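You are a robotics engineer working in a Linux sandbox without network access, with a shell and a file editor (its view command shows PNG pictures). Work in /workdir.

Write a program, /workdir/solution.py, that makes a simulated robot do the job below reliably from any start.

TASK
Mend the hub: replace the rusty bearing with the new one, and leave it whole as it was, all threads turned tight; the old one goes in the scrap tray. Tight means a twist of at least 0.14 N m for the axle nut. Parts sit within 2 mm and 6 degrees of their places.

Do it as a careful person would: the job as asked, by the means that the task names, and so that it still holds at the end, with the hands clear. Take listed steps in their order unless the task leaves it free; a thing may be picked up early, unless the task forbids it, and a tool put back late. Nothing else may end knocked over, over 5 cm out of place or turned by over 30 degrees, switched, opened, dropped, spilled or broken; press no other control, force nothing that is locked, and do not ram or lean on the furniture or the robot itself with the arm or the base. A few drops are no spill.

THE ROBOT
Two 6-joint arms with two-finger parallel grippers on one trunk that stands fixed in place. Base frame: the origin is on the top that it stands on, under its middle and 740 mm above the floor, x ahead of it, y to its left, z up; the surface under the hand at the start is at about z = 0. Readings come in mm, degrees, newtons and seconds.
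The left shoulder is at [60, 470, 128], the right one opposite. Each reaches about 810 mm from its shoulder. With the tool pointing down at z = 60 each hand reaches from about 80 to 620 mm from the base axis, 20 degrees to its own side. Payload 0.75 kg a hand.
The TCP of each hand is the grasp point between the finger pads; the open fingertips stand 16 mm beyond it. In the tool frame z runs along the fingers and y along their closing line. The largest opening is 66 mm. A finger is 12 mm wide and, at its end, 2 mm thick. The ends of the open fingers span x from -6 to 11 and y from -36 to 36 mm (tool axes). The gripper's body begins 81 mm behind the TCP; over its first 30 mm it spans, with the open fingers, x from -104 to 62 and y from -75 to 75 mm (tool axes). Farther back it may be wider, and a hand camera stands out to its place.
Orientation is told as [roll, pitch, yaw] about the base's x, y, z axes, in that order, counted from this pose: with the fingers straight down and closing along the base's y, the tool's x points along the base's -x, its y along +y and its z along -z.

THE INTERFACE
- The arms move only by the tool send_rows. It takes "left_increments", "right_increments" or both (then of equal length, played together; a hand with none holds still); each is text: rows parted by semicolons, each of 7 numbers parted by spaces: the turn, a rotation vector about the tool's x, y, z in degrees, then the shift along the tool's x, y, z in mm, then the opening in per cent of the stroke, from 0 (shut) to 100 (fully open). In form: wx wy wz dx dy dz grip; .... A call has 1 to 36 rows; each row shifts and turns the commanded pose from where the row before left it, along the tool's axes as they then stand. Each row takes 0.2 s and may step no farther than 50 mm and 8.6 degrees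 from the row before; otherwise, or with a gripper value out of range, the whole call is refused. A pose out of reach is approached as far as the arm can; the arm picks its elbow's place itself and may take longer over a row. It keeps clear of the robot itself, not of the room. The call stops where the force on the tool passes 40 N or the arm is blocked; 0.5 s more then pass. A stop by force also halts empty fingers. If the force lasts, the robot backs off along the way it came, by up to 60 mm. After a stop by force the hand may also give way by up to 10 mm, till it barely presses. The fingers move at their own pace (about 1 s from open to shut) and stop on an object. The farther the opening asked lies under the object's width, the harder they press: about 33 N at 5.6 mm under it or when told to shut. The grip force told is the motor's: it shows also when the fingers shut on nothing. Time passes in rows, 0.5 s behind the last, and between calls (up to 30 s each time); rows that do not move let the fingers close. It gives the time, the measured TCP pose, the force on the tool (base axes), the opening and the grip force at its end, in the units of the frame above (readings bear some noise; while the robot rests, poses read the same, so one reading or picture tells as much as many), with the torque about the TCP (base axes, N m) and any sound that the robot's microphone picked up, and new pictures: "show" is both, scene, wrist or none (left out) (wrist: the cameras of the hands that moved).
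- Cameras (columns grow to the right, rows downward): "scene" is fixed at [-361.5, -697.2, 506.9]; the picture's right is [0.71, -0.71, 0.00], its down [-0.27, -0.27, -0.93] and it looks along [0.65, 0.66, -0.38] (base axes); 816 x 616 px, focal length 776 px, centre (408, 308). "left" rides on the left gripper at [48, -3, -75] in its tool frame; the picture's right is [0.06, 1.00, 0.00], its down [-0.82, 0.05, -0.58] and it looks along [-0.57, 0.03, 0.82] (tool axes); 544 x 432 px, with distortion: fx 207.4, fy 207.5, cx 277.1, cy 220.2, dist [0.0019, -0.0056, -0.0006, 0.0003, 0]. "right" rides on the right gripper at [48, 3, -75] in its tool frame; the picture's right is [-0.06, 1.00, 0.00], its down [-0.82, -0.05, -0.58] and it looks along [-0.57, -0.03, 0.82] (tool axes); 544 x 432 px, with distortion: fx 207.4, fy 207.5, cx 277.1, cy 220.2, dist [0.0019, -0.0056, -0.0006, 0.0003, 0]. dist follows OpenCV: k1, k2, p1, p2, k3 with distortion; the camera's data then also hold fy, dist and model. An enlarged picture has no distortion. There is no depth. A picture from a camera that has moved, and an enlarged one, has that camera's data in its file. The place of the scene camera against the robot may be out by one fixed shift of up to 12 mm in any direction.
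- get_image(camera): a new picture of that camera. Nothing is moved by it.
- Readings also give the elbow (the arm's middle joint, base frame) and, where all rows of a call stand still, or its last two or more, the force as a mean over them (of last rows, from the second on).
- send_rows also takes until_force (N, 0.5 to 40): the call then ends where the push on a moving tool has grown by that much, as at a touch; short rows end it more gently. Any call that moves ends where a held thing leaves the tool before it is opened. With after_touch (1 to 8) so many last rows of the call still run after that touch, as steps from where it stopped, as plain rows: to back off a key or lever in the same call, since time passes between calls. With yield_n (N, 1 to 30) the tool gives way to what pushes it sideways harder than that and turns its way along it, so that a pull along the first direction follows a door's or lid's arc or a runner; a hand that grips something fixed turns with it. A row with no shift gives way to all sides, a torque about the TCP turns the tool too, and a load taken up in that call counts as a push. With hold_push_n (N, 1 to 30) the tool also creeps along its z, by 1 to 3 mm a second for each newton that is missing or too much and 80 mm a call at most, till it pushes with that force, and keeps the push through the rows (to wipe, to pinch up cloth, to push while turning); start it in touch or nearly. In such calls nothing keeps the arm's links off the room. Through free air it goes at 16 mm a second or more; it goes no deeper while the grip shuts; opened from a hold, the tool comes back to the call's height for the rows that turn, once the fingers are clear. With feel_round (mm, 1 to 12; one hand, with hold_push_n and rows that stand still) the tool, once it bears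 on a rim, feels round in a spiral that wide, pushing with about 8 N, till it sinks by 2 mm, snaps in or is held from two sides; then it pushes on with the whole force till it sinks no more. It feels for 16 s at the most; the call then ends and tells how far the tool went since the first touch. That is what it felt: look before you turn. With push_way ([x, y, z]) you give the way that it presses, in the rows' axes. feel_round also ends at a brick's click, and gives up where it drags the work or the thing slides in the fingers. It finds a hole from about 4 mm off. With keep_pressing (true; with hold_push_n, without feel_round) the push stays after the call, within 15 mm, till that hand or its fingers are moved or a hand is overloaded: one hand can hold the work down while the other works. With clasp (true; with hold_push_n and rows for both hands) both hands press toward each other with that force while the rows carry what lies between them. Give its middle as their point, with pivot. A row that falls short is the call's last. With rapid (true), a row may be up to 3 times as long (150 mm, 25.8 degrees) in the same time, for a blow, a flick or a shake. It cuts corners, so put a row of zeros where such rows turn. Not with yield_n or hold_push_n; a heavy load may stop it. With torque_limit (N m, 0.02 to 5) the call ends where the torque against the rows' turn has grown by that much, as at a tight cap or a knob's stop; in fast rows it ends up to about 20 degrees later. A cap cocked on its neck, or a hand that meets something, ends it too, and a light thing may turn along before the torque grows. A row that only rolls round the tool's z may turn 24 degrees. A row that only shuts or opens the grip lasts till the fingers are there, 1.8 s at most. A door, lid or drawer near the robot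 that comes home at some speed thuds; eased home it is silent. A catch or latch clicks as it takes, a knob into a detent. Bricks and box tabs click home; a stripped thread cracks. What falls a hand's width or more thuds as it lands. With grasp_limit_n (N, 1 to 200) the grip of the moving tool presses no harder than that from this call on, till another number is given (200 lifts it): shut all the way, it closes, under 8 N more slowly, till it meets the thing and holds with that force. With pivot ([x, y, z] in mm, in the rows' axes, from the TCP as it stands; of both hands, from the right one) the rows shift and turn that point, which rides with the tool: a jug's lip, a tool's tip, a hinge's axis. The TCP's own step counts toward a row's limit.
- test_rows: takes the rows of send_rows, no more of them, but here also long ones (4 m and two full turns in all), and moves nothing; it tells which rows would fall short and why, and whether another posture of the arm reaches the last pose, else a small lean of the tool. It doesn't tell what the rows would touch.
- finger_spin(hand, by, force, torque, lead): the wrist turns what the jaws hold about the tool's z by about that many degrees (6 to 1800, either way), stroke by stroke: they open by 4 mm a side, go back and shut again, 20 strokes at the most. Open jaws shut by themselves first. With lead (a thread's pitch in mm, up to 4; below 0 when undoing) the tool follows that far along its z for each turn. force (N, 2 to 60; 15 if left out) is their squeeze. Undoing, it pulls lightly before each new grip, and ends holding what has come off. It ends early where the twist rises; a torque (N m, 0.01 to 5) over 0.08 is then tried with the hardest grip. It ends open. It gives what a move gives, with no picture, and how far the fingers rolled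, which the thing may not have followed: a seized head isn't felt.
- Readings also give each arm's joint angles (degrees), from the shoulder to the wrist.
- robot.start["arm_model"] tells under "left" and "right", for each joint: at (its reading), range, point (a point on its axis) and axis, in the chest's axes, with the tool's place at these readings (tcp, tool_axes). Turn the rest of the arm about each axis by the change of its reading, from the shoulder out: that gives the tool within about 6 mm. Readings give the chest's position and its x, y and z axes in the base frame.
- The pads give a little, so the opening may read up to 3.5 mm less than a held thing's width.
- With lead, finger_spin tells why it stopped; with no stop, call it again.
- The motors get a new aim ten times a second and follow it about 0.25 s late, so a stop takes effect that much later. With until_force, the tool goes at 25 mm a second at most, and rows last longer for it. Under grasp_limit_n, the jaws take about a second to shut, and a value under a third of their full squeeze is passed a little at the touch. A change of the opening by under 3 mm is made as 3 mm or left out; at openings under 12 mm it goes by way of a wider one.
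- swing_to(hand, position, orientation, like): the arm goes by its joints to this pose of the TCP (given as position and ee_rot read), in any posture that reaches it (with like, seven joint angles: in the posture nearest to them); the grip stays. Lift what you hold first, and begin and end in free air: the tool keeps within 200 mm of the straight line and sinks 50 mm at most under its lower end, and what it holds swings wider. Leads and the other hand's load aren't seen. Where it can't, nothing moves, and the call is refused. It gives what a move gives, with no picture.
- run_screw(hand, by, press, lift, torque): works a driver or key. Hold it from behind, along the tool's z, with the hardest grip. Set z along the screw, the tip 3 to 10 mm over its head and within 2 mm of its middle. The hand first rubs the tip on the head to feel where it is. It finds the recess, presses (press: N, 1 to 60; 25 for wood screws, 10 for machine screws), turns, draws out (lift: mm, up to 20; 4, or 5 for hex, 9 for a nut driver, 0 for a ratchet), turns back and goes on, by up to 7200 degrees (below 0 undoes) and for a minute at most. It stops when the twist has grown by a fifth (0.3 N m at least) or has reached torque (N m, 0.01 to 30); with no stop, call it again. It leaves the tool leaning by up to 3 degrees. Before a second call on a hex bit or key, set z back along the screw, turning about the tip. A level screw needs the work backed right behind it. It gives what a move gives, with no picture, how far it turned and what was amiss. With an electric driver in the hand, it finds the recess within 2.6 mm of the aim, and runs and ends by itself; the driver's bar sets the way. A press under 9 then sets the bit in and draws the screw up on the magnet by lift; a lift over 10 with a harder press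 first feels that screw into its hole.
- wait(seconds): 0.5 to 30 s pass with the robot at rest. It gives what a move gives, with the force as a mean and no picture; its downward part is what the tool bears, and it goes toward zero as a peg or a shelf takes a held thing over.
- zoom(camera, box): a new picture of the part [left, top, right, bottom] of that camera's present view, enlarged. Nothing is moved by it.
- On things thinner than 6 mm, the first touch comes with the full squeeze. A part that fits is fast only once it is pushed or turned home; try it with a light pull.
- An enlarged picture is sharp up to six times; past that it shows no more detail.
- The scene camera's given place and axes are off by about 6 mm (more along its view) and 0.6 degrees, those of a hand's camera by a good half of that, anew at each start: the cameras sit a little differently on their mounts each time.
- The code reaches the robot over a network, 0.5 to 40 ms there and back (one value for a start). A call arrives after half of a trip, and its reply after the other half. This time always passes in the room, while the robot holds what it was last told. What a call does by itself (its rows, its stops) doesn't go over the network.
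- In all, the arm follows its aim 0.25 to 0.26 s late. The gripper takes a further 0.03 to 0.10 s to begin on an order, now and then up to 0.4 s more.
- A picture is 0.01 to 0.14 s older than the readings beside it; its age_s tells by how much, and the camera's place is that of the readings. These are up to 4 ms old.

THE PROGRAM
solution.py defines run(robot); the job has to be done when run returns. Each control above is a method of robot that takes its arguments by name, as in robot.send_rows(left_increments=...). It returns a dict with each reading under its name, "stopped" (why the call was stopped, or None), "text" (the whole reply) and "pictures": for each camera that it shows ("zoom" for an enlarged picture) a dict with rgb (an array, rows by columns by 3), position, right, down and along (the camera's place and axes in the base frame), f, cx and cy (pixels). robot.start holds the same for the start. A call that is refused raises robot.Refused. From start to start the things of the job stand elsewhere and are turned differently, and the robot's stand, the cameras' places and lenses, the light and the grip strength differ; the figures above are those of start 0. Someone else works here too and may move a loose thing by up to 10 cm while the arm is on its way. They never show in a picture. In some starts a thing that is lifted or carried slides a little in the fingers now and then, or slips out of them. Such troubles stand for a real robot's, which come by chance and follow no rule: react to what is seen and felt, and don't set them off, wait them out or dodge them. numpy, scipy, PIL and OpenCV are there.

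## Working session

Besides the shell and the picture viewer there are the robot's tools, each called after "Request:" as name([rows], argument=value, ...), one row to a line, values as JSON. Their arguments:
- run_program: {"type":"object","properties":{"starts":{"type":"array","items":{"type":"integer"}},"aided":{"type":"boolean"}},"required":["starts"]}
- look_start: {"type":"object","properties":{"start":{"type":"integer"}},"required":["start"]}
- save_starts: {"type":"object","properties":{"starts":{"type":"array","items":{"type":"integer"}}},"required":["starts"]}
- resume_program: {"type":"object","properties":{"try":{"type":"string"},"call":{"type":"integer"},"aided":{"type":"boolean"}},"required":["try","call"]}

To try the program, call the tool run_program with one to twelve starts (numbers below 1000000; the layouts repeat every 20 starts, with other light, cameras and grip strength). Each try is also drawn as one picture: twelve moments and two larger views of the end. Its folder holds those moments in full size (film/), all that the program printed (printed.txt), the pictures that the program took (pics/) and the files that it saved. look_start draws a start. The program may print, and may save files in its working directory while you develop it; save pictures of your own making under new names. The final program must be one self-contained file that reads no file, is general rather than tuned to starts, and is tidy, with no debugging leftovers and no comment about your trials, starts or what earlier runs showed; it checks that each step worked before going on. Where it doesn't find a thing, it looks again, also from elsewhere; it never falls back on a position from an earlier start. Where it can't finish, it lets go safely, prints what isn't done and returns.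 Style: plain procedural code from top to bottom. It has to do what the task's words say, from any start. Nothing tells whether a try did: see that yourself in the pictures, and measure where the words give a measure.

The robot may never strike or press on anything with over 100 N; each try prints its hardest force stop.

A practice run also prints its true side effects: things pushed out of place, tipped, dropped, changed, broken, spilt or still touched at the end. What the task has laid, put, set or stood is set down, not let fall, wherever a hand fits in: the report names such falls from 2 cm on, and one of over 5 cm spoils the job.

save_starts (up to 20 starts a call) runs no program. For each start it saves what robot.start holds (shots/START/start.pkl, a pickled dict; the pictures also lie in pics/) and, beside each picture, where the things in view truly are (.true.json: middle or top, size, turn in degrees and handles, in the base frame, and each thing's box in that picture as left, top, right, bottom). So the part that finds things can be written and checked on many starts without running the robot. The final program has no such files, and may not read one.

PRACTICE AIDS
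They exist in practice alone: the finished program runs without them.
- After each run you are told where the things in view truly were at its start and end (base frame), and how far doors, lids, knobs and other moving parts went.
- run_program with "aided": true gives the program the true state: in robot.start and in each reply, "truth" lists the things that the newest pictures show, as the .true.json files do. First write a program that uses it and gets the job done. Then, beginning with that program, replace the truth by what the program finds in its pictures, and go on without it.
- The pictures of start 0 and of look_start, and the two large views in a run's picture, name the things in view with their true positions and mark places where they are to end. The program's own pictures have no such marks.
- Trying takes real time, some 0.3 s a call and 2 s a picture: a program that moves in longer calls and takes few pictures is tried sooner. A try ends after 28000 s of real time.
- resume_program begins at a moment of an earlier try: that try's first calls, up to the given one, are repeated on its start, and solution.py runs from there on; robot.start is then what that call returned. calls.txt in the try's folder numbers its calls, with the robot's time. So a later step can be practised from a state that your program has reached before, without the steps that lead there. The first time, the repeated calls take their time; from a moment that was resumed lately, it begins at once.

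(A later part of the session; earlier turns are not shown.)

```bash
cd /workdir/dev && cat survey.py parts.py
```

```text
from arm import *

# ---------------------------------------------------------------- finding the work

CLEAR = 155.0  # height of the TCP at which the empty hand passes over everything
work = SimpleNamespace()


def colour_mask(rgb, colour):
    red, green, blue = np.moveaxis(cv2.blur(rgb, (3, 3)).astype(float) + 5, -1, 0)
    if colour == "blue":
        return (blue > 1.5 * red) & (blue > 1.1 * green) & (blue > 50)
    return (red > 1.9 * green) & (red > 1.9 * blue) & (red > 50) & (green < 1.25 * blue)


def blobs(view, colour, height, least, most):
    """Places of the patches of a colour that are least to most mm across, the largest first."""
    _, _, stats, middles = cv2.connectedComponentsWithStats(colour_mask(view["rgb"], colour).astype(np.uint8))
    found = []
    for area, middle in sorted(zip(stats[1:, 4], middles[1:].tolist()), reverse=True)[:8]:
        place = ground(view, middle, height)
        across = np.sqrt(area) * carry(inverse(view["pose"]), place)[2] / view["f"]
        if least < across < most and np.linalg.norm(place - rig.shoulder) < 750:
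            found.append(place)
    return found


def sight_unit(guess, doubt):
    """Measure the capped hub from where the hand is; a good sighting is kept for calibrate()."""
    view, found = look(carry(guess, (0, 0, 70)), 170 + 2 * doubt), []
    for _, pose in best_shifts(view, CAPPED, guess, doubt, count=3):
        pose = fit(view, CAPPED, pose, [8, 8, 8, 3, 3, 1], reach=2 + doubt / 5)[0]
        found.append(fit(view, UNIT, best_turn(view, UNIT, pose, 15), [8, 8, 8, 3, 3, 4]))
    pose, share, _ = max(found, key=lambda entry: entry[1])
    if share > 0.45:
        work.sightings.append((rig.joints, inverse(view["pose"]) @ pose))
        calibrate()
    return share


def calibrate():
    """Find the joints' zero errors and the spindle's place that agree best with all sightings."""
    middle = frame((0, 0, 90))

    def misses(values):
        zero, stand = np.r_[0, values[:5]], frame((*values[5:7], 0), (0, 0, values[7]))
        errors = [step_between(stand @ middle, chain(joints + zero)[0] @ rig.mount @ seen @ middle)
                  / [1, 1, 1.5, 0.6, 0.6, 1] * 150 / np.linalg.norm((seen @ middle)[:3, 3])
                  for joints, seen in work.sightings]
        return np.r_[np.ravel(errors), values[:5] / [2, 2, 5, 4, 5]]

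    joints, seen = work.sightings[-1]
    pose = chain(joints + rig.zero)[0] @ rig.mount @ seen
    first = np.r_[rig.zero[1:], pose[:2, 3], azimuth(pose[:, 0])]
    values = least_squares(misses, first, loss="soft_l1", x_scale="jac").x
    rig.zero, work.stand = np.r_[0, values[:5]], frame((*values[5:7], 0), (0, 0, values[7]))
    note(rig.reply)
    return misses(values)


def travel(goal, within=2.0):
    """Bring the empty hand to a pose, passing above all the work."""
    if apart(rig.tool[:3, 3], goal[:3, 3]) > 12:
        for pose in (rig.tool, goal):
            if pose[2, 3] < CLEAR - 5:
                move(raised(pose, CLEAR - pose[2, 3]), within=6)
    move(goal, within)


def hover(place, height):
    """Stand the tool over a place, or as near as is easy to reach, with the wrist not rolled."""
    outward = place[:2] - rig.shoulder[:2]
    position = np.r_[rig.shoulder[:2] + unit(outward) * np.clip(np.linalg.norm(outward), 170, 520), height]
    travel(upright(position, heading(position)), within=6)


def park_left_hand():
    """Draw the idle hand back to its own side, where it is out of the right hand's way."""
    pose = read_pose(rig.robot.start, "left")
    goal = frame((290, 450, pose[2, 3] + 20), pose[:3, :3])
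    for _ in range(4):
        if pose[1, 3] > 350:
            return
        pose = read_pose(rig.robot.send_rows(left_increments=rows_through([pose] + line(pose, goal, 25), 100)), "left")
    raise RuntimeError("the left hand is in the way")


def find_unit():
    work.sightings = []
    for place in ((150, -290), (200, -170), (80, -230), (260, -320), (180, -50)):
        hover(place, 270)
        measure_mount()
        for cap in blobs(look(), "blue", 108, 35, 85):
            cap[2] = 0
            hover(cap - 30 * unit((cap - rig.shoulder) * [1, 1, 0]), 230)
            for seen in blobs(look(), "blue", 110, 35, 85)[:1]:
                if sight_unit(frame(seen * [1, 1, 0]), 20) > 0.45:
                    return
    raise RuntimeError("the hub was not found")


CELL = 3.0
CELLS = np.dstack(np.meshgrid(np.arange(-90, 530, CELL), np.arange(-500, 260, CELL), 0.0, indexing="ij"))


def table_cells(view):
    """Which cells of the table a view shows, and which of them are bare wood."""
    eye, pixels = view["pose"][:3, 3], project(view, CELLS)
    seen = inside(view, pixels) & (np.linalg.norm((CELLS - eye)[..., :2], axis=2) < 1.3 * eye[2])
    seen[seen] = ~hidden(eye, CELLS[seen], view["blinds"])
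    rgb = sample(cv2.blur(view["rgb"], (2, 2)), pixels)
    warmth = -np.diff(np.log(rgb + 4.0), axis=2)
    usual = np.percentile(warmth[seen], 60, axis=0) if seen.any() else np.zeros(2)
    warm = warmth > usual * np.where(rgb[..., :1] > 230, [0.0, 0.3], 0.42)
    return seen, seen & (warm & (warmth < usual + 0.25)).all(2) & (rgb[..., 0] > 45)


def survey():
    """Look at the hub and the table round it from several sides: calibrates the arm and maps the free wood."""
    middle = work.stand[:3, 3]
    ahead = unit((middle - rig.shoulder) * [1, 1, 0])
    maps, trays = [], []
    for forward, left, height in ((-100, 100, 200), (-150, 0, 170), (-120, -110, 200), (0, -120, 200),
                                  (130, 0, 240), (0, 0, 190), (0, 0, 155)):
        position = middle + forward * ahead + left * np.cross(UP, ahead) + height * UP
        move(upright(position, azimuth(middle - position) if left else heading(position)), within=6)
        sight_unit(work.stand, 6)
        view = look()
        maps.append(table_cells(view))
        trays += blobs(view, "red", 14, 60, 170)[:1]
    if len(work.sightings) < 4 or not trays:
        raise RuntimeError("the hub or the scrap tray was not seen well enough")
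    work.seen, work.bare = np.any(maps, axis=0)
    work.tray, work.axis = np.median(trays, axis=0), work.stand[:2, 3]
from survey import *

# ---------------------------------------------------------------- where the parts are

# seat: height of the foot when fitted; width: as the fingers read it; tips: height of the fingertips over
# the foot; toppled: the tilts at which the part can come to rest after a fall, other than upright.
PARTS = {
    "dust cap": dict(shape=CAP, seat=81, height=38, radius=28.2, width=54.4, tips=7, toppled=(92, 180)),
    "axle nut": dict(shape=NUT, seat=98, height=13, radius=15.6, width=26.4, tips=2.2, toppled=(90,)),
    "washer": dict(shape=WASHER, seat=94, height=4, radius=19, width=36.8, tips=1.2, toppled=()),
    "outer bearing": dict(shape=SMALL, seat=79, height=15, radius=19, width=36.8, tips=10, toppled=(75, 180)),
    "hub": dict(shape=HUB, seat=47, height=40, radius=66, width=56.6, tips=21, toppled=()),
    "rusty bearing": dict(shape=BEARING, seat=42, height=15, radius=22.5, width=43.8, tips=-2, toppled=(101, 180)),
    "new bearing": dict(shape=BEARING, seat=42, height=15, radius=22.5, width=43.8, tips=-2, toppled=(101, 180)),
}
SPINDLE_TOP = 109.0
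LOOKOUTS = [(-20, -170), (110, -110), (-130, -70), (0, 0), (90, 60), (-50, 110), (-130, -210), (120, -250), (0, 200)]


def centre(name, pose):
    return carry(pose, (0, 0, PARTS[name]["height"] / 2))


def lowest(name, pose):
    return carry(pose, PARTS[name]["shape"]["faces"])[..., 2].min()


def on_spindle(name):
    return name in work.poses and apart(work.poses[name][:3, 3], work.axis) < 9


def in_tray(place):
    return apart(place, work.tray) < 60


def obstacles(name):
    """Everything known but this part, as upright cylinders (x, y, radius, top)."""
    found = [(0, 0, 50, 80), (0, 0, 30, 400), (*rig.shoulder[:2], 105, 20), (*rig.shoulder[:2], 70, 250)]
    found += [(work.tray[0], work.tray[1] + y, 58, 28) for y in (-25, 25)]
    things = [(work.stand, [(0, 0, 12, 109), (0, 0, 27, 42), (0, -20, 51, 10), (0, 20, 51, 10)]
               + [(x, y, 16, 16) for x in (-37, 37) for y in (-57, 57)])]
    for other, pose in work.poses.items():
        if other == "hub" != name:
            things.append((pose, [(0, 0, 66, 16.7), (0, 0, 28.5, 40)] + [(x, y, 5, 40) for x, y in STUD_PLACES]))
        elif other != name:
            things.append((pose, [(0, 0, PARTS[other]["radius"], PARTS[other]["height"])]))
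    for pose, cylinders in things:
        found += [(*carry(pose, (x, y, 0))[:2], radius, pose[2, 3] + top) for x, y, radius, top in cylinders]
    return np.array(found)


def covers(name, place):
    """The things near a place that may hide a part, as (shape, pose) pairs."""
    things = [(PARTS[other]["shape"], pose) for other, pose in work.poses.items() if other != name]
    return [(shape, pose) for shape, pose in things + [(STAND, work.stand)] if apart(pose[:3, 3], place) < 130]


def redness(view, pose):
    rgb = sample(view["rgb"], project(view, carry(pose, BEARING["faces"].mean(1)))[None])[0] + 4.0
    return np.median(np.log(rgb[:, 0] / rgb[:, 1]))


def locate(name, view, guesses, doubt, slack, others, plane=(0, 1)):
    """A part sought in a view within doubt mm of the guesses.

    Returns its pose, the share of its edges that are confirmed, and a merit that grows with their number.
    """
    shape, found = PARTS[name]["shape"], []
    shifted = [entry for guess in guesses for entry in best_shifts(view, shape, guess, doubt, others, 2, plane)]
    for _, pose in sorted(shifted, key=lambda entry: -entry[0])[:2 + len(guesses) // 2]:
        if name == "hub":
            pose = best_turn(view, shape, fit(view, shape, pose, np.r_[slack[:5], 0.1], others)[0], 45, others)
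        if name == "axle nut":
            pose = best_turn(view, shape, pose, 30, others)
        pose, share, count = fit(view, shape, pose, slack, others, reach=1.5 + doubt / 20)
        found.append((pose, share, (share - 0.45) * np.sqrt(count)))
    return max(found, key=lambda entry: entry[2])


def measure(name, doubt=6.0, rise=0.4):
    """Look at a resting part from where the hand is and note its pose; tells whether it was there."""
    guess = work.poses[name]
    view = look(centre(name, guess), 2 * (PARTS[name]["radius"] + doubt) + 20)
    slack = [3, 3, rise, 2 * rise, 2 * rise, 3]
    pose, share, _ = locate(name, view, [guess], doubt, slack, covers(name, guess[:3, 3]))
    if share > 0.45:
        work.poses[name] = pose
    if share > 0.7 and on_spindle(name) and name in ("axle nut", "washer", "outer bearing"):
        work.axis = (work.axis + pose[:2, 3]) / 2
    return share > 0.45


def measure_held(name):
    """Look at how the part lies in the fingers, where it can slide along the pads and swing between them."""
    view = look(centre(name, rig.tool @ work.held), 2 * PARTS[name]["radius"] + 40)
    view = dict(view, pose=rig.mount, blinds=finger_faces(rig.gap))
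    pose, share, _ = locate(name, view, [work.held], 3, [2, 1, 1.5, 2, 3, 3], (), (0, 2))
    if share < 0.7:
        guesses = [nudged(work.held, np.array([0, 0, 0, 0, swing, 0])) for swing in (0, -10, 10, -20, 20)]
        slid, more, _ = locate(name, view, guesses, 12, [3, 1, 3, 2, 6, 3], (), (0, 2))
        pose, share = (slid, more) if more > share + 0.05 else (pose, share)
    if share < 0.4:
        raise RuntimeError("it is not seen in the fingers")
    work.held = pose


def closed(mask, size):
    return cv2.morphologyEx(np.pad(mask, size).astype(np.uint8), cv2.MORPH_CLOSE, np.ones((size, size)))[size:-size, size:-size] > 0


def patches(mask):
    count, labels = cv2.connectedComponents(mask.astype(np.uint8))
    return [labels == label for label in range(1, count) if (labels == label).sum() * CELL ** 2 > 120]


def depth_in(mask):
    return CELL * cv2.distanceTransform(np.pad(mask, 1).astype(np.uint8), cv2.DIST_L2, 5)[1:-1, 1:-1]


def map_large_things():
    """Note the cells of whatever large thing stands beside the work, such as the leaflet, and fence it in."""
    known = obstacles(None)
    taken = work.seen & (depth_in(work.bare) < 4) & (apart(CELLS[:, :, None], known) > known[:, 2] + 12).all(2)
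    taken = cv2.morphologyEx(taken.astype(np.uint8), cv2.MORPH_OPEN, np.ones((5, 5)))
    work.large = np.zeros_like(work.bare)
    for patch in patches(taken):
        work.large |= patch & (depth_in(patch).max() > 30)
    fence = CELLS[np.abs(depth_in(work.large) - 18) < CELL / 2][::3]
    work.tall = np.column_stack([fence[:, :2], np.zeros(len(fence)), np.full(len(fence), 400)])


def strange_cells(view, name):
    """The cells that a view shows past all known things, and those of them that are not bare wood."""
    seen, bare = table_cells(view)
    eye = view["pose"][:3, 3]
    toward = (eye - CELLS)[..., :2] / eye[2]
    for x, y, radius, top in obstacles(name):
        offset = [x, y] - CELLS[..., :2]
        height = np.clip((offset * toward).sum(2) / np.maximum((toward ** 2).sum(2), 1e-9), 0, top)
        seen &= np.linalg.norm(offset - height[..., None] * toward, axis=2) > radius + 4
    return seen, seen & ~bare


def strangers(view, name):
    """Places on the table where the view shows something small that is not accounted for."""
    seen, strange = strange_cells(view, name)
    table, found = closed(work.bare, 19), []
    for patch in patches(closed(strange, 3) | work.large):
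        middle, border = CELLS[patch].mean(0), (cv2.dilate(patch.astype(np.uint8), np.ones((7, 7))) > 0) & ~patch
        compact = apart(CELLS[patch], middle).max() < PARTS[name]["radius"] + PARTS[name]["height"] + 8
        if compact and table[patch].mean() > 0.4 and (seen & ~strange)[border].mean() > 0.35:
            found.append(ground(view, project(view, middle), PARTS[name]["height"] / 2) * [1, 1, 0])
    return found


def standing(name, place, turn):
    """The pose in which a part that is turned so rests on a level place."""
    return frame(place - np.r_[centre(name, turn)[:2], lowest(name, turn)]) @ turn


def rests(name, place):
    """The poses in which a part can rest on a level place: upright, upside down, then on its side."""
    tilts = sorted(PARTS[name]["toppled"], reverse=True)
    turns = [(0, 0)] + [(yaw, tilt) for tilt in tilts for yaw in range(0, {180: 1, 90: 180}.get(tilt, 360), 30)]
    return [standing(name, place, frame(turn=(0, 0, yaw)) @ frame(turn=(tilt, 0, 0))) for yaw, tilt in turns]


def identify(name, place, doubt=25):
    """Look at something from two sides and note which loose part it is; True if it is the one sought."""
    hover(place, CLEAR)
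    view, found = look(place + 10 * UP, 2 * (PARTS[name]["radius"] + doubt) + 40), []
    loose = [other for other, pose in work.poses.items() if not (on_spindle(other) or in_tray(pose[:3, 3]))]
    for other in [name] + loose:
        guesses = rests(other, place)[:None if other == name else 1]
        found.append((other, *locate(other, view, guesses, doubt, [4, 4, 2, 6, 6, 6], covers(other, place))))
    other, pose, _, merit = max(found, key=lambda entry: entry[3])
    if merit < 0.8:
        return False
    tone = redness(view, pose)
    if name == "rusty bearing" and PARTS[other]["shape"] is BEARING:
        other = name if in_tray(place) or tone > work.steel + 0.09 else "new bearing"
    before, work.poses = work.poses, {**work.poses, other: pose}
    roll(70)
    if not measure(other, 6, rise=1.0):
        work.poses = before
    elif other == "new bearing" and on_spindle("rusty bearing"):
        work.steel = tone
    return name in work.poses


def seek_on_stand(name):
    """Look for a part on the spindle, on the hub's flange and on the plate."""
    foot = np.r_[work.axis, 0]
    view, others = look(foot + 70 * UP, 220), covers(name, foot)
    heights = np.arange(PARTS[name]["seat"], SPINDLE_TOP + 3, 3.2)
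    guesses = [frame(foot + height * UP, work.stand[:3, :3]) for height in heights]
    found = [locate(name, view, guesses, 2, [1, 1, 1.5, 3, 3, 3], others)]
    perches = [carry(work.stand, (x, y, 10)) for x in (-33, 33) for y in (-50, 0, 50)]
    if on_spindle("hub"):
        perches = [carry(work.poses["hub"] @ frame(turn=(0, 0, yaw)), (52, 0, 16.7)) for yaw in range(0, 360, 45)]
    if name != "hub":
        guesses = [pose for place in perches for pose in rests(name, place) if abs(pose[2, 2]) > 0.9]
        found.append(locate(name, view, guesses, 25, [4, 4, 2, 6, 6, 6], others))
    pose, share, merit = max(found, key=lambda entry: entry[2])
    if share > 0.55 and merit > 1.2:
        work.poses[name] = pose
    return name in work.poses


def find(name, last):
    """Search for a part, first where it last was and then from all round the stand."""
    work.poses.pop(name, None)
    middle, tried = work.stand[:3, 3], []
    if name == "rusty bearing" and apart(last, work.tray) < 140 and identify(name, work.tray * [1, 1, 0] + 4 * UP, 50):
        return
    shift = carry(frame(turn=(0, 0, 137 * work.attempt)), (20, 0, 0))
    for place, height in [(last, 190)] + [(middle + shift + (x, y, 0), 230) for x, y in LOOKOUTS]:
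        try:
            hover(place, height)
        except RuntimeError:
            continue
        if apart(place, middle) < 165 and apart(last, middle) < 130 and seek_on_stand(name):
            return
        for stranger in sorted(strangers(look(), name), key=lambda stranger: apart(stranger, last))[:3]:
            if all(apart(stranger, other) > 12 for other in tried) and identify(name, stranger):
                return
            tried.append(stranger)
    raise RuntimeError("it cannot be found")
```

```bash
cd /workdir/dev && cat job.py drive.py lg.py edit.py; cat ../solution.py
```

```text
from parts import *

# ---------------------------------------------------------------- handling the parts

# Sections of the gripper and wrist: height over the fingertips, x from, x to, width beyond the pads.
HULL = [(0, -6, 13, 9), (15, -16, 17, 20), (40, -40, 30, 42), (97, -104, 62, 42), (130, -104, 62, 42),
        (180, -50, 50, 17), (240, -50, 50, 17)]
SWING = (-32, 50)  # how far the tool can lean either way before its body comes near the table
PITCH = 1.5


def clearance(tool, opening, things):
    """The least room, in mm, round the open gripper at this pose."""
    points = []
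    for above, back, front, side in HULL:
        side += opening / 2 if above < 40 else 33
        points.append(np.mgrid[back:front:10j, -side:side:10j, 16 - above:17 - above].reshape(3, -1).T)
    points = carry(tool, np.vstack(points))[:, None]
    things = things[things[:, 3] > points[..., 2].min() + 3]
    return np.maximum(apart(points, things) - things[:, 2], points[..., 2] - things[:, 3]).min()


def grip_pose(name, yaw):
    """Where the tool grips a part: with the middle of the fingertips on it, or for the nut with the wrist's axis."""
    part, pose = PARTS[name], work.poses[name]
    tips = part["tips"] + work.trim if on_spindle(name) else max(part["tips"], 0)
    place = carry(pose, (0, 0, tips + 2))
    if tilt_of(pose) > 45:
        place = centre(name, pose)
        place[2] = max(place[2] - 5, lowest(name, pose) + 2.5)
    tool = upright(place + 14 * UP, yaw)
    return tool if name == "axle nut" else tool @ frame((-1, 0, 0))


def grip_yaws(name):
    """The yaws at which the fingers can take a part, the least rolled first."""
    pose = work.poses[name]
    straight, first, period = heading(pose[:3, 3]), azimuth(pose[:, 0]), {"axle nut": 60, "hub": 90}.get(name, 15)
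    if 10 < tilt_of(pose) < 170 and not on_spindle(name):
        first, period = azimuth(pose[:, 2]), 180
    rolls = wrap(first - straight, period) + period * np.arange(-10, 11)
    if 45 < tilt_of(pose) < 135 and name != "axle nut" and abs(wrap(first - straight)) < 160:
        rolls = [wrap(first - straight)]
    return [straight + angle for angle in sorted(rolls, key=abs) if abs(angle) < 160]


def choose_grip(name):
    """A yaw and an opening that leave the gripper room; later attempts take another."""
    things = np.vstack([obstacles(name), work.tall])
    grips = [(yaw, opening) for opening in (66, min(66, PARTS[name]["width"] + 12)) for yaw in grip_yaws(name)]
    if on_spindle(name):
        return grips[0]
    rooms = [min(clearance(grip_pose(name, yaw), opening, things), 8) for yaw, opening in grips]
    good = [grip for grip, room in zip(grips, rooms) if room > max(rooms) - 1]
    return good[4 * (work.attempt // 2) % len(good)]


def nearest_grip(name, yaw):
    return grip_pose(name, min(grip_yaws(name), key=lambda other: abs(other - yaw)))


def take_hold(name):
    """Shut the fingers and check by their opening that the part is between them."""
    set_grip(0)
    miss = rig.gap - PARTS[name]["width"]
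    if abs(miss) > (2.5 if tilt_of(work.poses[name]) < 10 else 6):
        work.trim += 0.7 * np.sign(miss)
        raise RuntimeError("the fingers did not get hold of it")
    work.held, rig.load = inverse(rig.tool) @ work.poses[name], rig.gap


def grab(name):
    """Bring the fingers round a part, looking at it on the way, and shut them."""
    yaw, opening = choose_grip(name)
    top = 2 * centre(name, work.poses[name])[2] - lowest(name, work.poses[name])
    over = max(top, SPINDLE_TOP * on_spindle(name)) + 28 - grip_pose(name, yaw)[2, 3]
    travel(raised(grip_pose(name, yaw), over + 12))
    if not measure(name, 8):
        raise RuntimeError("it is not where it was")
    move(raised(nearest_grip(name, yaw), over), within=1.5)
    if opening < 66:
        set_grip(opening)
    if not creep(raised(nearest_grip(name, yaw), 4), stride=6, give=5, free=3):
        raise RuntimeError("something is in the way of the fingers")
    measure(name, 3)
    goal = nearest_grip(name, yaw)
    if goal[2, 3] < 18:
        move(raised(goal, 2.5), within=1)
        creep(raised(goal, -5), stride=1.5, give=2)
        relax()
    else:
        move(goal, within=0.5)
    take_hold(name)


def held_pose():
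    return rig.tool @ work.held


def lift(name):
    """Raise the held part off the table, or draw it up the spindle until it is free."""
    if on_spindle(name):
        heavy = name in ("hub", "dust cap")
        for _ in range(3):
            goal = raised(rig.tool, SPINDLE_TOP + 8 - held_pose()[2, 3])
            if creep(goal, give=12 if heavy else 7.5, free=12 if name == "hub" else 2.5, twist=20 * ("bearing" in name)):
                break
            relax()
        else:
            raise RuntimeError("it is stuck on the spindle")
    else:
        move(raised(rig.tool, 25), within=8)
    del work.poses[name]


def placing(name, place, tool):
    """The pose at which the tool, turned as it is here, has the held part resting on a place."""
    return standing(name, place, tool @ work.held) @ inverse(work.held)


def held_tilt():
    return tilt_of(upright((0, 0, 0), 0) @ work.held)


def holding_at(name, place, yaw):
    """The tool's pose that has the held part on a place, and level unless it is toppled."""
    tool = upright((0, 0, 0), yaw)
    lean = min(held_tilt(), 25) * (held_tilt() < 45)
    return placing(name, place, frame(turn=lean * unit(np.cross((tool @ work.held)[:3, 2], UP))) @ tool)


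def haul(name, goal):
    """Carry the held part to above a pose of the tool, no higher than the things on the way ask."""
    things, under = obstacles(name), rig.tool[2, 3] - lowest(name, held_pose())
    things = things[things[:, 3] < 130]
    margin = things[:, 2] + np.maximum(PARTS[name]["radius"] + 30, 75 * (things[:, 3] > 45))

    def needed(pose):
        return under + max(28, np.max(things[:, 3] + 13 - 1.5 * np.maximum(apart(pose[:3, 3], things) - margin, 0)))

    if needed(rig.tool) > rig.tool[2, 3] + 6:
        move(raised(rig.tool, needed(rig.tool) - rig.tool[2, 3]), within=8)
    unwind(goal)
    way, poses = line(rig.tool, goal, 22), [rig.tool]
    heights = np.array([needed(pose) for pose in [rig.tool] + way])
    heights = np.minimum(np.maximum.accumulate(heights), np.maximum.accumulate(heights[::-1])[::-1])
    for pose, height in zip(way, heights[1:]):
        poses += line(poses[-1], raised(pose, height - pose[2, 3]), 28)
    if follow(poses[1:]) or off_by(poses[-1]) > 25:
        raise RuntimeError("the hand met something on the way")


def free_spot(name):
    """The bare place nearest to the spindle at which a part can stand and be taken again."""
    radius, things = PARTS[name]["radius"], [*obstacles(name), *work.tall]
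    if name != "hub" and on_spindle("hub") and not on_spindle("new bearing"):
        things.append(np.r_[free_spot("hub")[:2], 66, 40])
    room = depth_in(closed(work.bare, 3)) - max(radius + 12, 45)
    for thing in things:
        needed = max(radius + (35 if thing[3] < 45 else 20), 55 if thing[3] < 45 else 75 if thing[3] < 97 else 125)
        room = np.minimum(room, apart(CELLS, thing) - thing[2] - needed)
    stretch = np.maximum(np.abs(apart(CELLS, rig.shoulder) - 330) - 110, 0)
    return CELLS.reshape(-1, 3)[np.argmin(apart(CELLS, work.axis) - 20 * np.minimum(room, 0) + 2 * stretch)]


def swinging_spot(name, leans):
    """A bare place and a yaw at which the gripper has the most room to take these leans."""
    things, found = np.vstack([obstacles(name), work.tall]), []
    places = CELLS[::7, ::7][depth_in(closed(work.bare, 3))[::7, ::7] > 55]
    for spot in places[(apart(places[:, None], things) > things[:, 2] + 55).all(1)]:
        for yaw in heading(spot) + np.arange(-120, 121, 30):
            tools = [leaning(upright(spot + 30 * UP, yaw), lean) for lean in leans]
            room = min(clearance(tool, 66, things) for tool in tools)
            found.append((min(room, 30) - abs(yaw - heading(spot)) / 40, spot, yaw, tools))
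    for room, spot, yaw, tools in sorted(found, key=lambda entry: -entry[0]):
        if room > 3 and all(in_reach(tool) for tool in tools):
            return spot, yaw
    raise RuntimeError("there is no room to stand it up")


def checked_spot(name):
    """A free spot that a fresh look shows to be still bare."""
    for _ in range(4):
        spot = free_spot(name)
        hover(spot, 190)
        strange = strange_cells(look(), None)[1] & (apart(CELLS, spot) < PARTS[name]["radius"] + 35)
        taken = patches(strange & work.bare)
        if not taken:
            break
        work.bare &= ~np.any(taken, axis=0)
    return spot


def lay_down(name, goal):
    """Set the held part down by feel, with the tool at about this pose."""
    move(raised(goal, 9), within=2)
    if creep(raised(goal, -14), stride=2, give=5 if name == "hub" else 2.5):
        raise RuntimeError("it did not touch down")
    relax()
    work.poses[name] = held_pose()


def stand_up(name):
    """Swing a toppled part toward upright and let it settle; upside down, it is first gripped anew at a slant."""
    over = held_tilt() > 135
    lean = SWING[int(over or work.held[0, 2] < 0 or name == "axle nut")]
    spot, yaw = swinging_spot(name, (0, lean, SWING[0] * over))
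    haul(name, holding_at(name, spot, yaw))
    measure_held(name)
    if over:
        lay_down(name, holding_at(name, spot, yaw))
        set_grip(66)
        move(raised(leaning(grip_pose(name, yaw), SWING[0]), 5), within=1.5)
        take_hold(name)
        lift(name)
    goal = placing(name, spot, leaning(upright((0, 0, 0), yaw), lean))
    move(raised(goal, 25), within=6)
    lay_down(name, goal)
    set_grip(66)
    move(raised(rig.tool, 70), within=8)
    move(upright(np.r_[spot[:2], CLEAR], yaw), within=8)
    find(name, spot)


def park(name, spot):
    """Stand the held part on the table."""
    if held_tilt() > 45:
        return stand_up(name)
    things = np.vstack([obstacles(name), work.tall])
    yaw = max(heading(spot) + np.array([0, 30, -30, 60, -60, 90, -90, 120, -120]),
              key=lambda yaw: min(clearance(holding_at(name, spot, yaw), 66, things), 20))
    haul(name, holding_at(name, spot, yaw))
    measure_held(name)
    lay_down(name, holding_at(name, spot, yaw))
    set_grip(66)
    pose = work.poses[name]
    place = np.r_[centre(name, pose)[:2], np.clip(lowest(name, pose), -1, 1)]
    work.poses[name] = frame(place, (0, 0, azimuth(pose[:, 0])))
    move(upright(rig.tool[:3, 3] + (PARTS[name]["height"] + 15) * UP, yaw_of(rig.tool)), within=4)
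    if not measure(name, 10):
        raise RuntimeError("it does not stand where it was put")


def scrap(name):
    """Set the held part down in the tray, leaning the tool outward as far as the reach asks."""
    spot = (work.tray - 15 * unit(work.tray - rig.shoulder)) * [1, 1, 0] + 4 * UP
    tool = leaning(upright((0, 0, 0), heading(spot)), np.clip((apart(spot, rig.shoulder) - 545) / 3.5, 0, 25))
    haul(name, placing(name, spot, tool))
    measure_held(name)
    lay_down(name, placing(name, spot, tool))
    set_grip(54)
    pose = work.poses[name]
    work.poses[name] = rests(name, np.r_[centre(name, pose)[:2], 4])[int(tilt_of(pose) > 90)]
    move(raised(rig.tool, 70), within=8)
    set_grip(66)
    if not (measure(name, 15, rise=1.5) and in_tray(work.poses[name][:3, 3])):
        raise RuntimeError("it is not seen in the tray")


def regrip_nut(roll_to, height):
    """Let go of the nut, wind the wrist back to about this roll and grip the flats again at this height."""
    relax()
    work.poses["axle nut"] = frame(np.r_[work.axis, height - 16 - PARTS["axle nut"]["tips"]], held_pose()[:3, :3])
    set_grip(42)
    roll(60 * np.trunc((roll_to - rig.joints[5]) / 60), pace=24)
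    move(upright(np.r_[work.axis, height], yaw_of(rig.tool)), within=0.7)
    set_grip(0)
    if abs(rig.gap - PARTS["axle nut"]["width"]) > 2.5:
        raise RuntimeError("the fingers did not get hold of its flats")
    work.held, rig.load = inverse(rig.tool) @ frame(work.poses["axle nut"][:3, 3], (0, 0, yaw_of(rig.tool))), rig.gap


def comes_free():
    """Try the held nut with a light pull."""
    free = creep(raised(rig.tool, 6), stride=2, give=3)
    if not free:
        relax()
    return free


def unscrew():
    height = grip_pose("axle nut", 0)[2, 3]
    for _ in range(14):
        if held_pose()[2, 3] > SPINDLE_TOP - 4.5 and comes_free():
            return
        regrip_nut(160, min(height, SPINDLE_TOP + 17))
        angle = -160 - rig.joints[5]
        roll(angle, angle * PITCH / 360)
        height -= angle * PITCH / 360
    raise RuntimeError("it does not come off its thread")


def twist():
    return rig.reply["right_ft_torque"][2]


def screw_down():
    """Run the held nut down its thread, slowly near its seat, and tighten it."""
    foot, seat, drag = min(held_pose()[2, 3], SPINDLE_TOP - 2.5), PARTS["axle nut"]["seat"], [0.15]
    for stroke in range(60):
        if stroke == 0 or rig.joints[5] > 135:
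            regrip_nut(-160, max(foot, seat) + 16 + PARTS["axle nut"]["tips"])
        start, pace = rig.joints[5], 12 if foot > seat + 2.2 else 1.5
        angle = min(155 - start, 35 * pace)
        stopped = roll(angle, angle * PITCH / 360, pace, torque_limit=0.2)
        foot -= (rig.joints[5] - start) * PITCH / 360
        if not stopped and twist() < np.median(drag) + 0.12:
            drag.append(twist())
            continue
        for _ in range(14):
            if twist() > np.median(drag) + 0.3:
                return
            roll(0.4)
    raise RuntimeError("it does not get tight")


def lower_on(name):
    """Bring the held part over the spindle and lower it until it bears."""
    yaw = heading(work.axis)
    if name == "hub":
        turn = wrap(azimuth(work.stand[:, 0]) - azimuth((upright((0, 0, 0), yaw) @ work.held)[:, 0]))
        yaw += turn if abs(turn) < 140 else wrap(turn, 90)
    haul(name, holding_at(name, np.r_[work.axis, 0], yaw))
    measure_held(name)
    move(holding_at(name, np.r_[work.axis, SPINDLE_TOP + 3], yaw), within=0.5)
    seat = SPINDLE_TOP - 1.5 if name == "axle nut" else PARTS[name]["seat"]
    work.poses[name] = held_pose()
    rocking = {"axle nut": 0, "hub": 0, "dust cap": 6}.get(name, 20)
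    creep(holding_at(name, np.r_[work.axis, seat - 14], yaw), give=6.5 if name == "hub" else 3.5, twist=rocking)
    work.poses[name] = held_pose()
    return lowest(name, held_pose()) - seat


def press_home():
    """Push the held cap down until it snaps onto the hub."""
    goal, rig.aim = rig.tool, rig.joints
    while "snap" not in rig.heard and rig.reply["right_contact_force"][2] < 36 and rig.tool[2, 3] - goal[2, 3] < 22:
        goal = raised(goal, -1.5)
        if follow([goal], twist=4, onward=True):
            break
    if "snap" not in rig.heard:
        raise RuntimeError("it did not snap home")
    relax()
    if measure("hub", 3):  # the hub spins freely: turn it back to how it stood
        roll(wrap(azimuth(work.poses["hub"][:, 0]) - azimuth(work.stand[:, 0]), 90), pace=5)


def pick_up(name):
    """Get a part into the air, wherever it is."""
    grab(name)
    if name == "axle nut" and on_spindle(name):
        unscrew()
    lift(name)


def sight_tray():
    hover(work.tray, 200)
    for place in blobs(look(), "red", 14, 85, 170)[:1]:
        work.tray = place


def take_off(name):
    """Take a part off the spindle and stand it on the table; the rusty bearing goes in the tray."""
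    if name != "rusty bearing":
        spot = checked_spot(name)
        pick_up(name)
        park(name, spot)
    elif not in_tray(work.poses[name][:3, 3]):
        sight_tray()
        pick_up(name)
        scrap(name)


def seated(name, within):
    """Look down the spindle and tell whether a part sits in its place."""
    hover(work.axis, CLEAR + 15 * (name == "dust cap"))
    seen = measure(name, 3, rise=1.5)
    return seen and abs(work.poses[name][2, 3] - PARTS[name]["seat"]) < within and tilt_of(work.poses[name]) < 5


def put_on(name):
    """Fit a part on the spindle and see that it sits in its place."""
    if name not in ("axle nut", "dust cap") and on_spindle(name) and seated(name, 1.5):
        return
    if name == "axle nut" and on_spindle(name) and work.poses[name][2, 3] < SPINDLE_TOP - 4 and not work.crossed:
        grab(name)
    else:
        pick_up(name)
        measure_held(name)
        if held_tilt() > 6:
            park(name, free_spot(name))
            return put_on(name)
        rig.heard = ""
        if lower_on(name) > 9:
            lift(name)
            raise RuntimeError("it does not go down to its seat")
        if name == "axle nut":
            roll(160 - rig.joints[5], (160 - rig.joints[5]) * PITCH / 360, 12, torque_limit=0.25)
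            if comes_free():
                lift(name)
                raise RuntimeError("its thread did not catch")
    if name == "axle nut":
        screw_down()
    if name == "dust cap":
        press_home()
    relax()
    work.poses[name] = frame(np.r_[work.axis, PARTS[name]["seat"]], (0, 0, azimuth(held_pose()[:, 0])))
    set_grip(66)
    work.crossed = name == "axle nut"
    if not seated(name, 2.0):
        raise RuntimeError("it does not sit in its place")


def get_clear(name):
    """After a mishap, put down what is still held and raise the open hand; returns where the part last was."""
    last = (held_pose() if name not in work.poses else work.poses[name])[:3, 3]
    if rig.load and name not in work.poses:
        try:
            park(name, free_spot(name))
        except RuntimeError:
            pass
        last = held_pose()[:3, 3]
    rig.load = 0.0
    relax()
    if 3 < rig.gap < 54:
        set_grip(rig.gap + 12)
    elif rig.gap > 3:
        set_grip(66)
    move(raised(rig.tool, max(CLEAR - rig.tool[2, 3], 0)), within=8)
    set_grip(66)
    return last


def see_through(step, name):
    """Carry out a step, finding the part anew and trying again after each mishap."""
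    work.trim, work.crossed = 0.0, False
    for work.attempt in range(10):
        try:
            if work.attempt:
                find(name, get_clear(name))
            return step(name)
        except (RuntimeError, rig.robot.Refused) as mishap:
            print(f"{name}: {mishap}")
    get_clear(name)
    raise RuntimeError(f"the {name} would not go as it should")


def prepare(robot):
    connect(robot)
    park_left_hand()
    find_unit()
    survey()
    work.poses = {name: raised(work.stand, part["seat"]) for name, part in PARTS.items() if name != "new bearing"}
    work.held = frame()
    map_large_things()


def look_for(name):
    if name not in work.poses:
        find(name, work.stand[:3, 3] + (*LOOKOUTS[0], 0))


STEPS = ([(look_for, "new bearing")]
         + [(take_off, name) for name in ("dust cap", "axle nut", "washer", "outer bearing", "hub", "rusty bearing")]
         + [(put_on, name) for name in ("new bearing", "hub", "outer bearing", "washer", "axle nut", "dust cap")])


def run(robot):
    undone = list(STEPS)
    try:
        prepare(robot)
        while undone:
            see_through(*undone[0])
            undone.pop(0)
        move(raised(rig.tool, 60), within=8)
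        print("The hub is mended.")
    except (RuntimeError, robot.Refused) as trouble:
        steps = ", ".join(f"{step.__name__.replace('_', ' ')} the {name}" for step, name in undone)
        print(f"Stopped: {trouble}. Not done: {steps or 'drawing the hand further back'}.")
import parts as P, job as J, harness as H
from job import *
W={'dust cap':'cap','axle nut':'nut','washer':'washer','outer bearing':'small','hub':'hub','new bearing':'new','rusty bearing':'rusty'}
def setup(robot):
  robot=H.begin(robot)
  for n in ('sight_unit','measure_mount','locate','checked_spot','lower_on','strangers','identify','seek_on_stand','find','choose_grip','get_clear','measure','measure_held','screw_down','stand_up','swinging_spot','redness','grab','lift','park','scrap','press_home','seated'): H.trace(n)
  for n in ('move','creep','set_grip','roll','haul'): H.trace(n,True)
  def deco(f):
    def g(step,n):
        k=STEPS.index((step,n)); H.WATCH[0]=W[n]
        f(step,n); H.keep(f's{k}')
    return g
  H.patch('see_through',deco)
  def pr(*a):
    H.say('PRINT',*a,H.tr(H.WATCH[0])); print(f'[{H.N[0]}]',*a,H.tr(H.WATCH[0]))
  J.print=pr
  return robot
def steps(first=0,last=12):
    for k in range(first,last): J.see_through(*STEPS[k+1])
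    print('done')
def whole(robot):
    robot=setup(robot); H.WATCH[0]='new'
    H.guard(lambda: J.run(robot))
def resume(robot,path,first,last=12):
    robot=setup(robot)
    def body():
        H.restore(robot,path); steps(first,last)
    H.guard(body)
import sys,re,os
run=sys.argv[1]; a=int(sys.argv[2]) if len(sys.argv)>2 else 0; b=int(sys.argv[3]) if len(sys.argv)>3 else 10**9; pat=sys.argv[4] if len(sys.argv)>4 else ''
n=0
for l in open(f'/workdir/runs/{run}/'+os.environ.get('F','log')+'.txt'):
    m=re.match(r'\[(\d+) t=',l)
    if m: n=int(m.group(1))
    if not os.environ.get('Q'): l=l.split('#')[0]
    if a<=n<=b and re.search(pat,l):
        l=re.sub(r' t=[\d.]+','',l); l=re.sub(r'(-?\d+\.\d*)',lambda m:(f'{float(m.group(1)):.1f}' if abs(float(m.group(1)))>=1 else f'{float(m.group(1)):.2f}').replace('-0.00','0').replace('0.00','0'),l)
        l=re.sub(r'\s+',' ',l).replace("{'within': ","{w").replace('[ ','[').replace(' ]',']').replace("'",''); print(l[:230])
def sub(path, old, new):
    s=open(path).read()
    assert s.count(old)==1, (path, s.count(old), old[:70])
    open(path,'w').write(s.replace(old,new))
def func(path, name, new):
    """replace a whole top-level function"""
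    import re
    s=open(path).read()
    m=re.search(r'^def '+name+r'\(.*?(?=\n\n\n|\Z)', s, re.S|re.M)
    assert m, (path,name)
    open(path,'w').write(s[:m.start()]+new.strip('\n')+('\n' if m.end()==len(s) else '')+s[m.end():])
import sys
sys.path.insert(0,'/workdir/dev')
import drive
def run(robot):
    drive.whole(robot)
```

```bash
cd /workdir/dev && cat harness.py dbg.py; ls ../runs | tail -30; cat ../runs/025_start231/printed.txt ../runs/025_start219/printed.txt ../runs/025_start214/printed.txt | cut -c1-220
```

```text
"""development wrapper: logs views, moves and state"""
import pickle,sys,time,traceback,copy
import numpy as np
np.set_printoptions(precision=2, suppress=True, linewidth=170)
import arm
from arm import *
WATCH=['zzz']; RAW=[]; STEPS=open('steps.txt','w'); LOG=open('log.txt','w'); VIEWS=[]; N=[0]; TRUTH={}
def say(*a):
    print(f'[{N[0]} t={rig.reply["time_s"] if hasattr(rig,"reply") else 0}]',*a,file=LOG,flush=True)
class Wrap:
    def __init__(s,r): s._r=r; s.start=r.start; s.Refused=r.Refused
    def __getattr__(s,k):
        f=getattr(s._r,k)
        def g(**kw):
            r=f(**kw); N[0]+=1
            if r.get('stopped'): say('STOPPED',r['stopped'])
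            ex=[l for l in r['text'].split('\n') if not l.startswith(('left','right','chest','time_s','truth','enlarged','zoom'))]
            if ex and k=='send_rows' and not r.get('stopped'): say('TEXT',ex)
            for t in r.get('truth') or []:
                if 'centre' in t: TRUTH[t['name']]=t
            return r
        return g
def mods(): return [m for n,m in sys.modules.items() if n in('arm','survey','job','parts','steps')]
def patch(name,fn):
    old=[getattr(m,name) for m in mods() if hasattr(m,name)][0]; new=fn(old)
    for m in mods():
        if hasattr(m,name): setattr(m,name,new)
    return new
def pose_txt(p): return str(np.r_[p[:3,3],np.degrees(p[:2,2]*np.sign(p[2,2])),np.degrees(np.arctan2(p[1,0],p[0,0]))])
def fmt(a):
    if isinstance(a,np.ndarray) and a.shape==(4,4): return pose_txt(a)
    if isinstance(a,dict): return a.get('name','{}')
    if isinstance(a,list) and len(a)>6: return f'[{len(a)}]'
    if isinstance(a,tuple) and len(a)==2 and isinstance(a[0],dict): return '.'
    if isinstance(a,(tuple,list)): return '('+', '.join(fmt(x) for x in a)+')'
    if isinstance(a,float): return f'{a:.2f}'
    return str(a)[:90].replace('\n','')
def trace(name,state=False):
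    def deco(f):
        def g(*a,**k):
            try: r=f(*a,**k)
            except RuntimeError as e:
                say(name,fmt(a),'RAISED',e,tr(WATCH[0])); raise
            say(name,fmt(a),k or '','->',fmt(r),*( ['| tool',pose_txt(rig.tool),'gap',rig.gap,'F',rig.reply['right_contact_force']] if state else [])); return r
        return g
    return patch(name,deco)
def begin(robot):
    def deco(f):
        def g(*a,**k):
            v=f(*a,**k); VIEWS.append(dict({x:y for x,y in v.items() if x!='tone'},call=N[0],tool=rig.tool,joints=rig.joints,gap=rig.gap,mount=rig.mount,truth=dict(TRUTH))); say('view',len(VIEWS)-1); return v
        return g
    patch('look',deco)
    def deco2(f):
        def g(c,**k):
            r=f(c,**k); q=joints_for(rig.command,rig.joints)
            print(f'[{N[0]} t=0]',len(c),pose_txt(rig.tool),'gap',rig.gap,'F',rig.reply['right_contact_force'],'Tz',rig.reply['right_ft_torque'][2],tr(WATCH[0]),'#',q-rig.joints,getattr(rig,'aim',q)-rig.joints,getattr(rig,'way',0),file=STEPS,flush=True)
            RAW.append((N[0],rig.reply['time_s'],q,rig.joints,getattr(rig,'aim',q),getattr(rig,'way',q*0),rig.lead.copy(),len(c))); return r
        return g
    patch('play',deco2)
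    return Wrap(robot)
def keep(name):
    import survey
    pickle.dump(({k:v for k,v in vars(rig).items() if k!='robot'},vars(survey.work),N[0]),open(name+'.pkl','wb')); say('KEPT',name)
def restore(robot,path):
    import survey
    a,b,N[0]=pickle.load(open(path,'rb')); vars(rig).update(a); vars(survey.work).update(b); rig.robot=robot
def end(): pickle.dump(VIEWS,open('views.pkl','wb')); pickle.dump(RAW,open('raw.pkl','wb'))
def tr(name):
    t=[v for k,v in TRUTH.items() if any(n in k for n in name.split('|')) and 'holder' not in k]
    return ' '.join(f"/{x['name'][:5]} {' '.join(str(int(c)) for c in x['centre'])} t{x['tilt']} y{int(x['yaw'])}" for x in t)
def steps(name):
    def deco(f):
        def g(*a,**k):
            r=f(*a,**k); say('  .',pose_txt(rig.tool),'gap',rig.gap,'F',rig.reply['right_contact_force'],'Tz',rig.reply['right_ft_torque'][2],tr(name)); return r
        return g
    patch('play',deco)
def scene(at,size=120):
    s=rig.robot.get_image(camera='scene')['pictures']['scene'] if not hasattr(rig,'scene') else rig.scene
    rig.scene=s; c=project(dict(s,pose=camera_pose(s)),np.array(at,float)); h=size/2*s['f']/np.linalg.norm(s['position']-at)
    rig.robot.zoom(camera='scene',box=[int(max(0,c[0]-1.3*h)),int(max(0,c[1]-h)),int(min(816,c[0]+1.3*h)),int(min(616,c[1]+h))])
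def guard(f):
    try: f()
    except Exception: say(traceback.format_exc()); print(traceback.format_exc().strip().split('\n')[-1])
    finally: end()
from geo import *
import json,pickle
np.set_printoptions(precision=2, suppress=True, linewidth=170)
def load(path):
    d=json.load(open(path+'.json')); d={k:(np.array(v) if isinstance(v,list) else v) for k,v in d.items()}
    d['rgb']=cv2.imread(path+'.png')[:,:,::-1].copy(); return d
def draw(view,items,scale=2,size=None,text=''):
    im=cv2.resize(view['rgb'][:,:,::-1],None,fx=scale,fy=scale,interpolation=cv2.INTER_CUBIC); allp=[]
    for k,(shape,pose) in enumerate(items):
        e=visible_edges(view,shape,pose,[o for j,o in enumerate(items) if j!=k])
        uv=(project(view,carry(pose,e[:,:3]))+.5)*scale-.5; allp.append(uv)
        for u,v in uv: cv2.circle(im,(int(round(u*4)),int(round(v*4))),4,[(0,255,0),(0,0,255),(255,0,255),(255,255,0)][k%4],-1,cv2.LINE_AA,2)
    if size:
        a=allp[0] if len(allp[0]) else np.array([[272.,216]])*scale; c=(a.max(0)+a.min(0))/2; im=cv2.getRectSubPix(im,(size,size),tuple(np.round(c)))
    cv2.putText(im,text,(4,16),0,.5,(0,0,0),3); cv2.putText(im,text,(4,16),0,.5,(0,255,255),1)
    return im
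def grid(ims,cols,name='a.png'):
    H=max(i.shape[0] for i in ims);W=max(i.shape[1] for i in ims)
    ims=[np.pad(i,((0,H-i.shape[0]),(0,W-i.shape[1]),(0,0))) for i in ims]
    while len(ims)%cols: ims.append(ims[0]*0)
    cv2.imwrite('/workdir/dev/'+name,np.vstack([np.hstack(ims[i:i+cols]) for i in range(0,len(ims),cols)]))
def views(run):
    out=[]
    for v in pickle.load(open(f'/workdir/runs/{run}/views.pkl','rb')):
        out.append(make_view(v,v['pose'],v['blinds']))
    return out
def state(run,name):
    import arm,survey
    a,b,n=pickle.load(open(f'/workdir/runs/{run}/{name}.pkl','rb')); vars(arm.rig).update(a); vars(survey.work).update(b); return arm.rig,survey.work
def repose(v):
    import arm
    v['pose']=arm.chain(v['joints']+arm.rig.zero)[0]@arm.rig.mount; v['blinds']=carry(arm.chain(v['joints']+arm.rig.zero)[0],arm.finger_faces(v['gap'])); return v
def refine(build,P,cases,rounds=(1.5,1,.7,.5),prior=1.0,slack=[3,3,3,2,2,2]):
    """cases: [view,pose,others]; P: dict of free dims"""
    keys=list(P); x=np.array([P[k] for k in keys],float); x0=x.copy()
    for reach in rounds:
        S0=build(dict(zip(keys,x))); E0=S0['edges']; dE=[]
        for d in np.eye(len(x))*1e-4:
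            dE.append((build(dict(zip(keys,x+d)))['edges'][:,:3]-E0[:,:3])/1e-4)
        dE=np.array(dE); idx={tuple(e[:3]):i for i,e in enumerate(E0)}
        A=np.eye(len(x))/prior**2; b=(x0-x)/prior**2; qs=[]
        for c in cases:
            v=c[0]; c[1],q,_=fit(v,S0,c[1],slack,c[2],reach=reach); qs.append(q); p=c[1]
            e=visible_edges(v,S0,p,c[2])
            if len(e)<20: continue
            ii=[idx[tuple(a[:3])] for a in e]; px,n=edge_normals(v,p,e)
            sc=v['f']/np.linalg.norm(p[:3,3]-v['pose'][:3,3]); w=max(1.5,reach*sc)
            off,st=nearest_edges(v,px,n,w); wt=np.clip((st-2)/10,0,1)/(1+(2*off/w)**2)/4
            Jp=np.array([((project(v,carry(nudged(p,d),e[:,:3]))-px)*n).sum(1)/.01 for d in np.eye(6)*.01]).T
            Jx=np.array([((project(v,carry(p,e[:,:3]+.01*d[ii]))-px)*n).sum(1)/.01 for d in dE]).T
            H=np.linalg.inv(Jp.T*wt@Jp+np.diag(1/np.square(slack))); B=Jx.T*wt@Jp
            A+=Jx.T*wt@Jx-B@H@B.T; b+=Jx.T@(wt*off)-B@H@(Jp.T@(wt*off))
        x=x+np.linalg.solve(A,b); sd=np.sqrt(np.diag(np.linalg.inv(A)))
        print(f'q={np.mean(qs):.2f}',' '.join(f'{k}={a:.2f}' for k,a in zip(keys,x)))
    print('   sd',' '.join(f'{k}={a:.2f}' for k,a in zip(keys,sd)))
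    return dict(zip(keys,x))
019_start29
020_start15
021_start15
022_start15
023_start101
023_start102
023_start109
023_start112
024_start200
024_start202
024_start204
024_start205
024_start206
024_start207
024_start208
024_start210
024_start211
024_start212
025_start213
025_start214
025_start215
025_start216
025_start217
025_start218
025_start219
025_start221
025_start222
025_start223
025_start229
025_start231
[176] axle nut: it slipped out of the fingers /axle  330 -237 7 t180 y7
[597] outer bearing: it slipped out of the fingers /small 83 -268 8 t0 y12
[731] axle nut: its thread did not catch /axle  175 -100 124 t179 y-176
[798] axle nut: its thread did not catch /axle  175 -100 123 t176 y-175
[847] axle nut: it cannot be found /axle  69 -193 7 t180 y88
[905] axle nut: its thread did not catch /axle  175 -99 124 t176 y-176
[945] axle nut: the arm did not get through (it fell short) /axle  66 -192 7 t180 y87
[948] axle nut: the arm did not get through (it fell short) /axle  66 -192 7 t180 y87
[951] axle nut: the arm did not get through (it fell short) /axle  66 -192 7 t180 y87
[954] axle nut: the arm did not get through (it fell short) /axle  66 -192 7 t180 y87
[957] axle nut: the arm did not get through (it fell short) /axle  66 -192 7 t180 y87
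[960] axle nut: the arm did not get through (it fell short) /axle  66 -192 7 t180 y87
[963] Stopped: the arm did not get through (it fell short). Not done: put on the axle nut, put on the dust cap. /axle  66 -192 7 t180 y87
[322] hub: it slipped out of the fingers /trail 176 -100 67 t0 y-90
[494] new bearing: the fingers did not get hold of it /new b 66 -314 8 t0 y-146
[537] new bearing: the fingers did not get hold of it /new b 65 -312 8 t0 y-145
[539] new bearing: the arm did not get through (it fell short) /new b 65 -312 8 t0 y-143
[541] new bearing: the arm did not get through (it fell short) /new b 65 -312 8 t0 y-143
[543] new bearing: the arm did not get through (it fell short) /new b 65 -312 8 t0 y-143
[545] new bearing: the arm did not get through (it fell short) /new b 65 -312 8 t0 y-143
[547] new bearing: the arm did not get through (it fell short) /new b 65 -312 8 t0 y-143
[549] new bearing: the arm did not get through (stopped in row 3 (right hand): the force on the tool passed its limit at 43 N (the readings are from after the stop); the commanded pose is now the measured one) /new b 65 
[551] new bearing: the arm did not get through (stopped in row 2 (right hand): the force on the tool passed its limit at 60 N (the readings are from after the stop); the commanded pose is now the measured one) /new b 65 
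[553] new bearing: the arm did not get through (stopped in row 3 (right hand): the force on the tool passed its limit at 50 N (the readings are from after the stop); the commanded pose is now the measured one) /new b 65 
[555] Stopped: the arm did not get through (stopped in row 2 (right hand): the force on the tool passed its limit at 49 N (the readings are from after the stop); the commanded pose is now the measured one). Not done: put
[441] new bearing: it slipped out of the fingers /new b 201 -217 10 t7 y34
[475] new bearing: it slipped out of the fingers /new b 207 -220 11 t9 y33
[505] new bearing: the arm did not get through (it fell short) /new b 207 -220 11 t9 y33
[508] new bearing: the arm did not get through (it fell short) /new b 207 -220 11 t9 y33
[511] new bearing: the arm did not get through (it fell short) /new b 207 -220 11 t9 y33
[514] new bearing: the arm did not get through (it fell short) /new b 207 -220 11 t9 y33
[635] new bearing: it does not sit in its place /new b 175 -100 50 t0 y-122
[775] washer: it slipped out of the fingers /thrus 220 -210 2 t0 y-90
[827] washer: it does not sit in its place /thrus 175 -100 96 t0 y27
[1032] The hub is mended. /dust  174 -99 100 t0 y-97
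```

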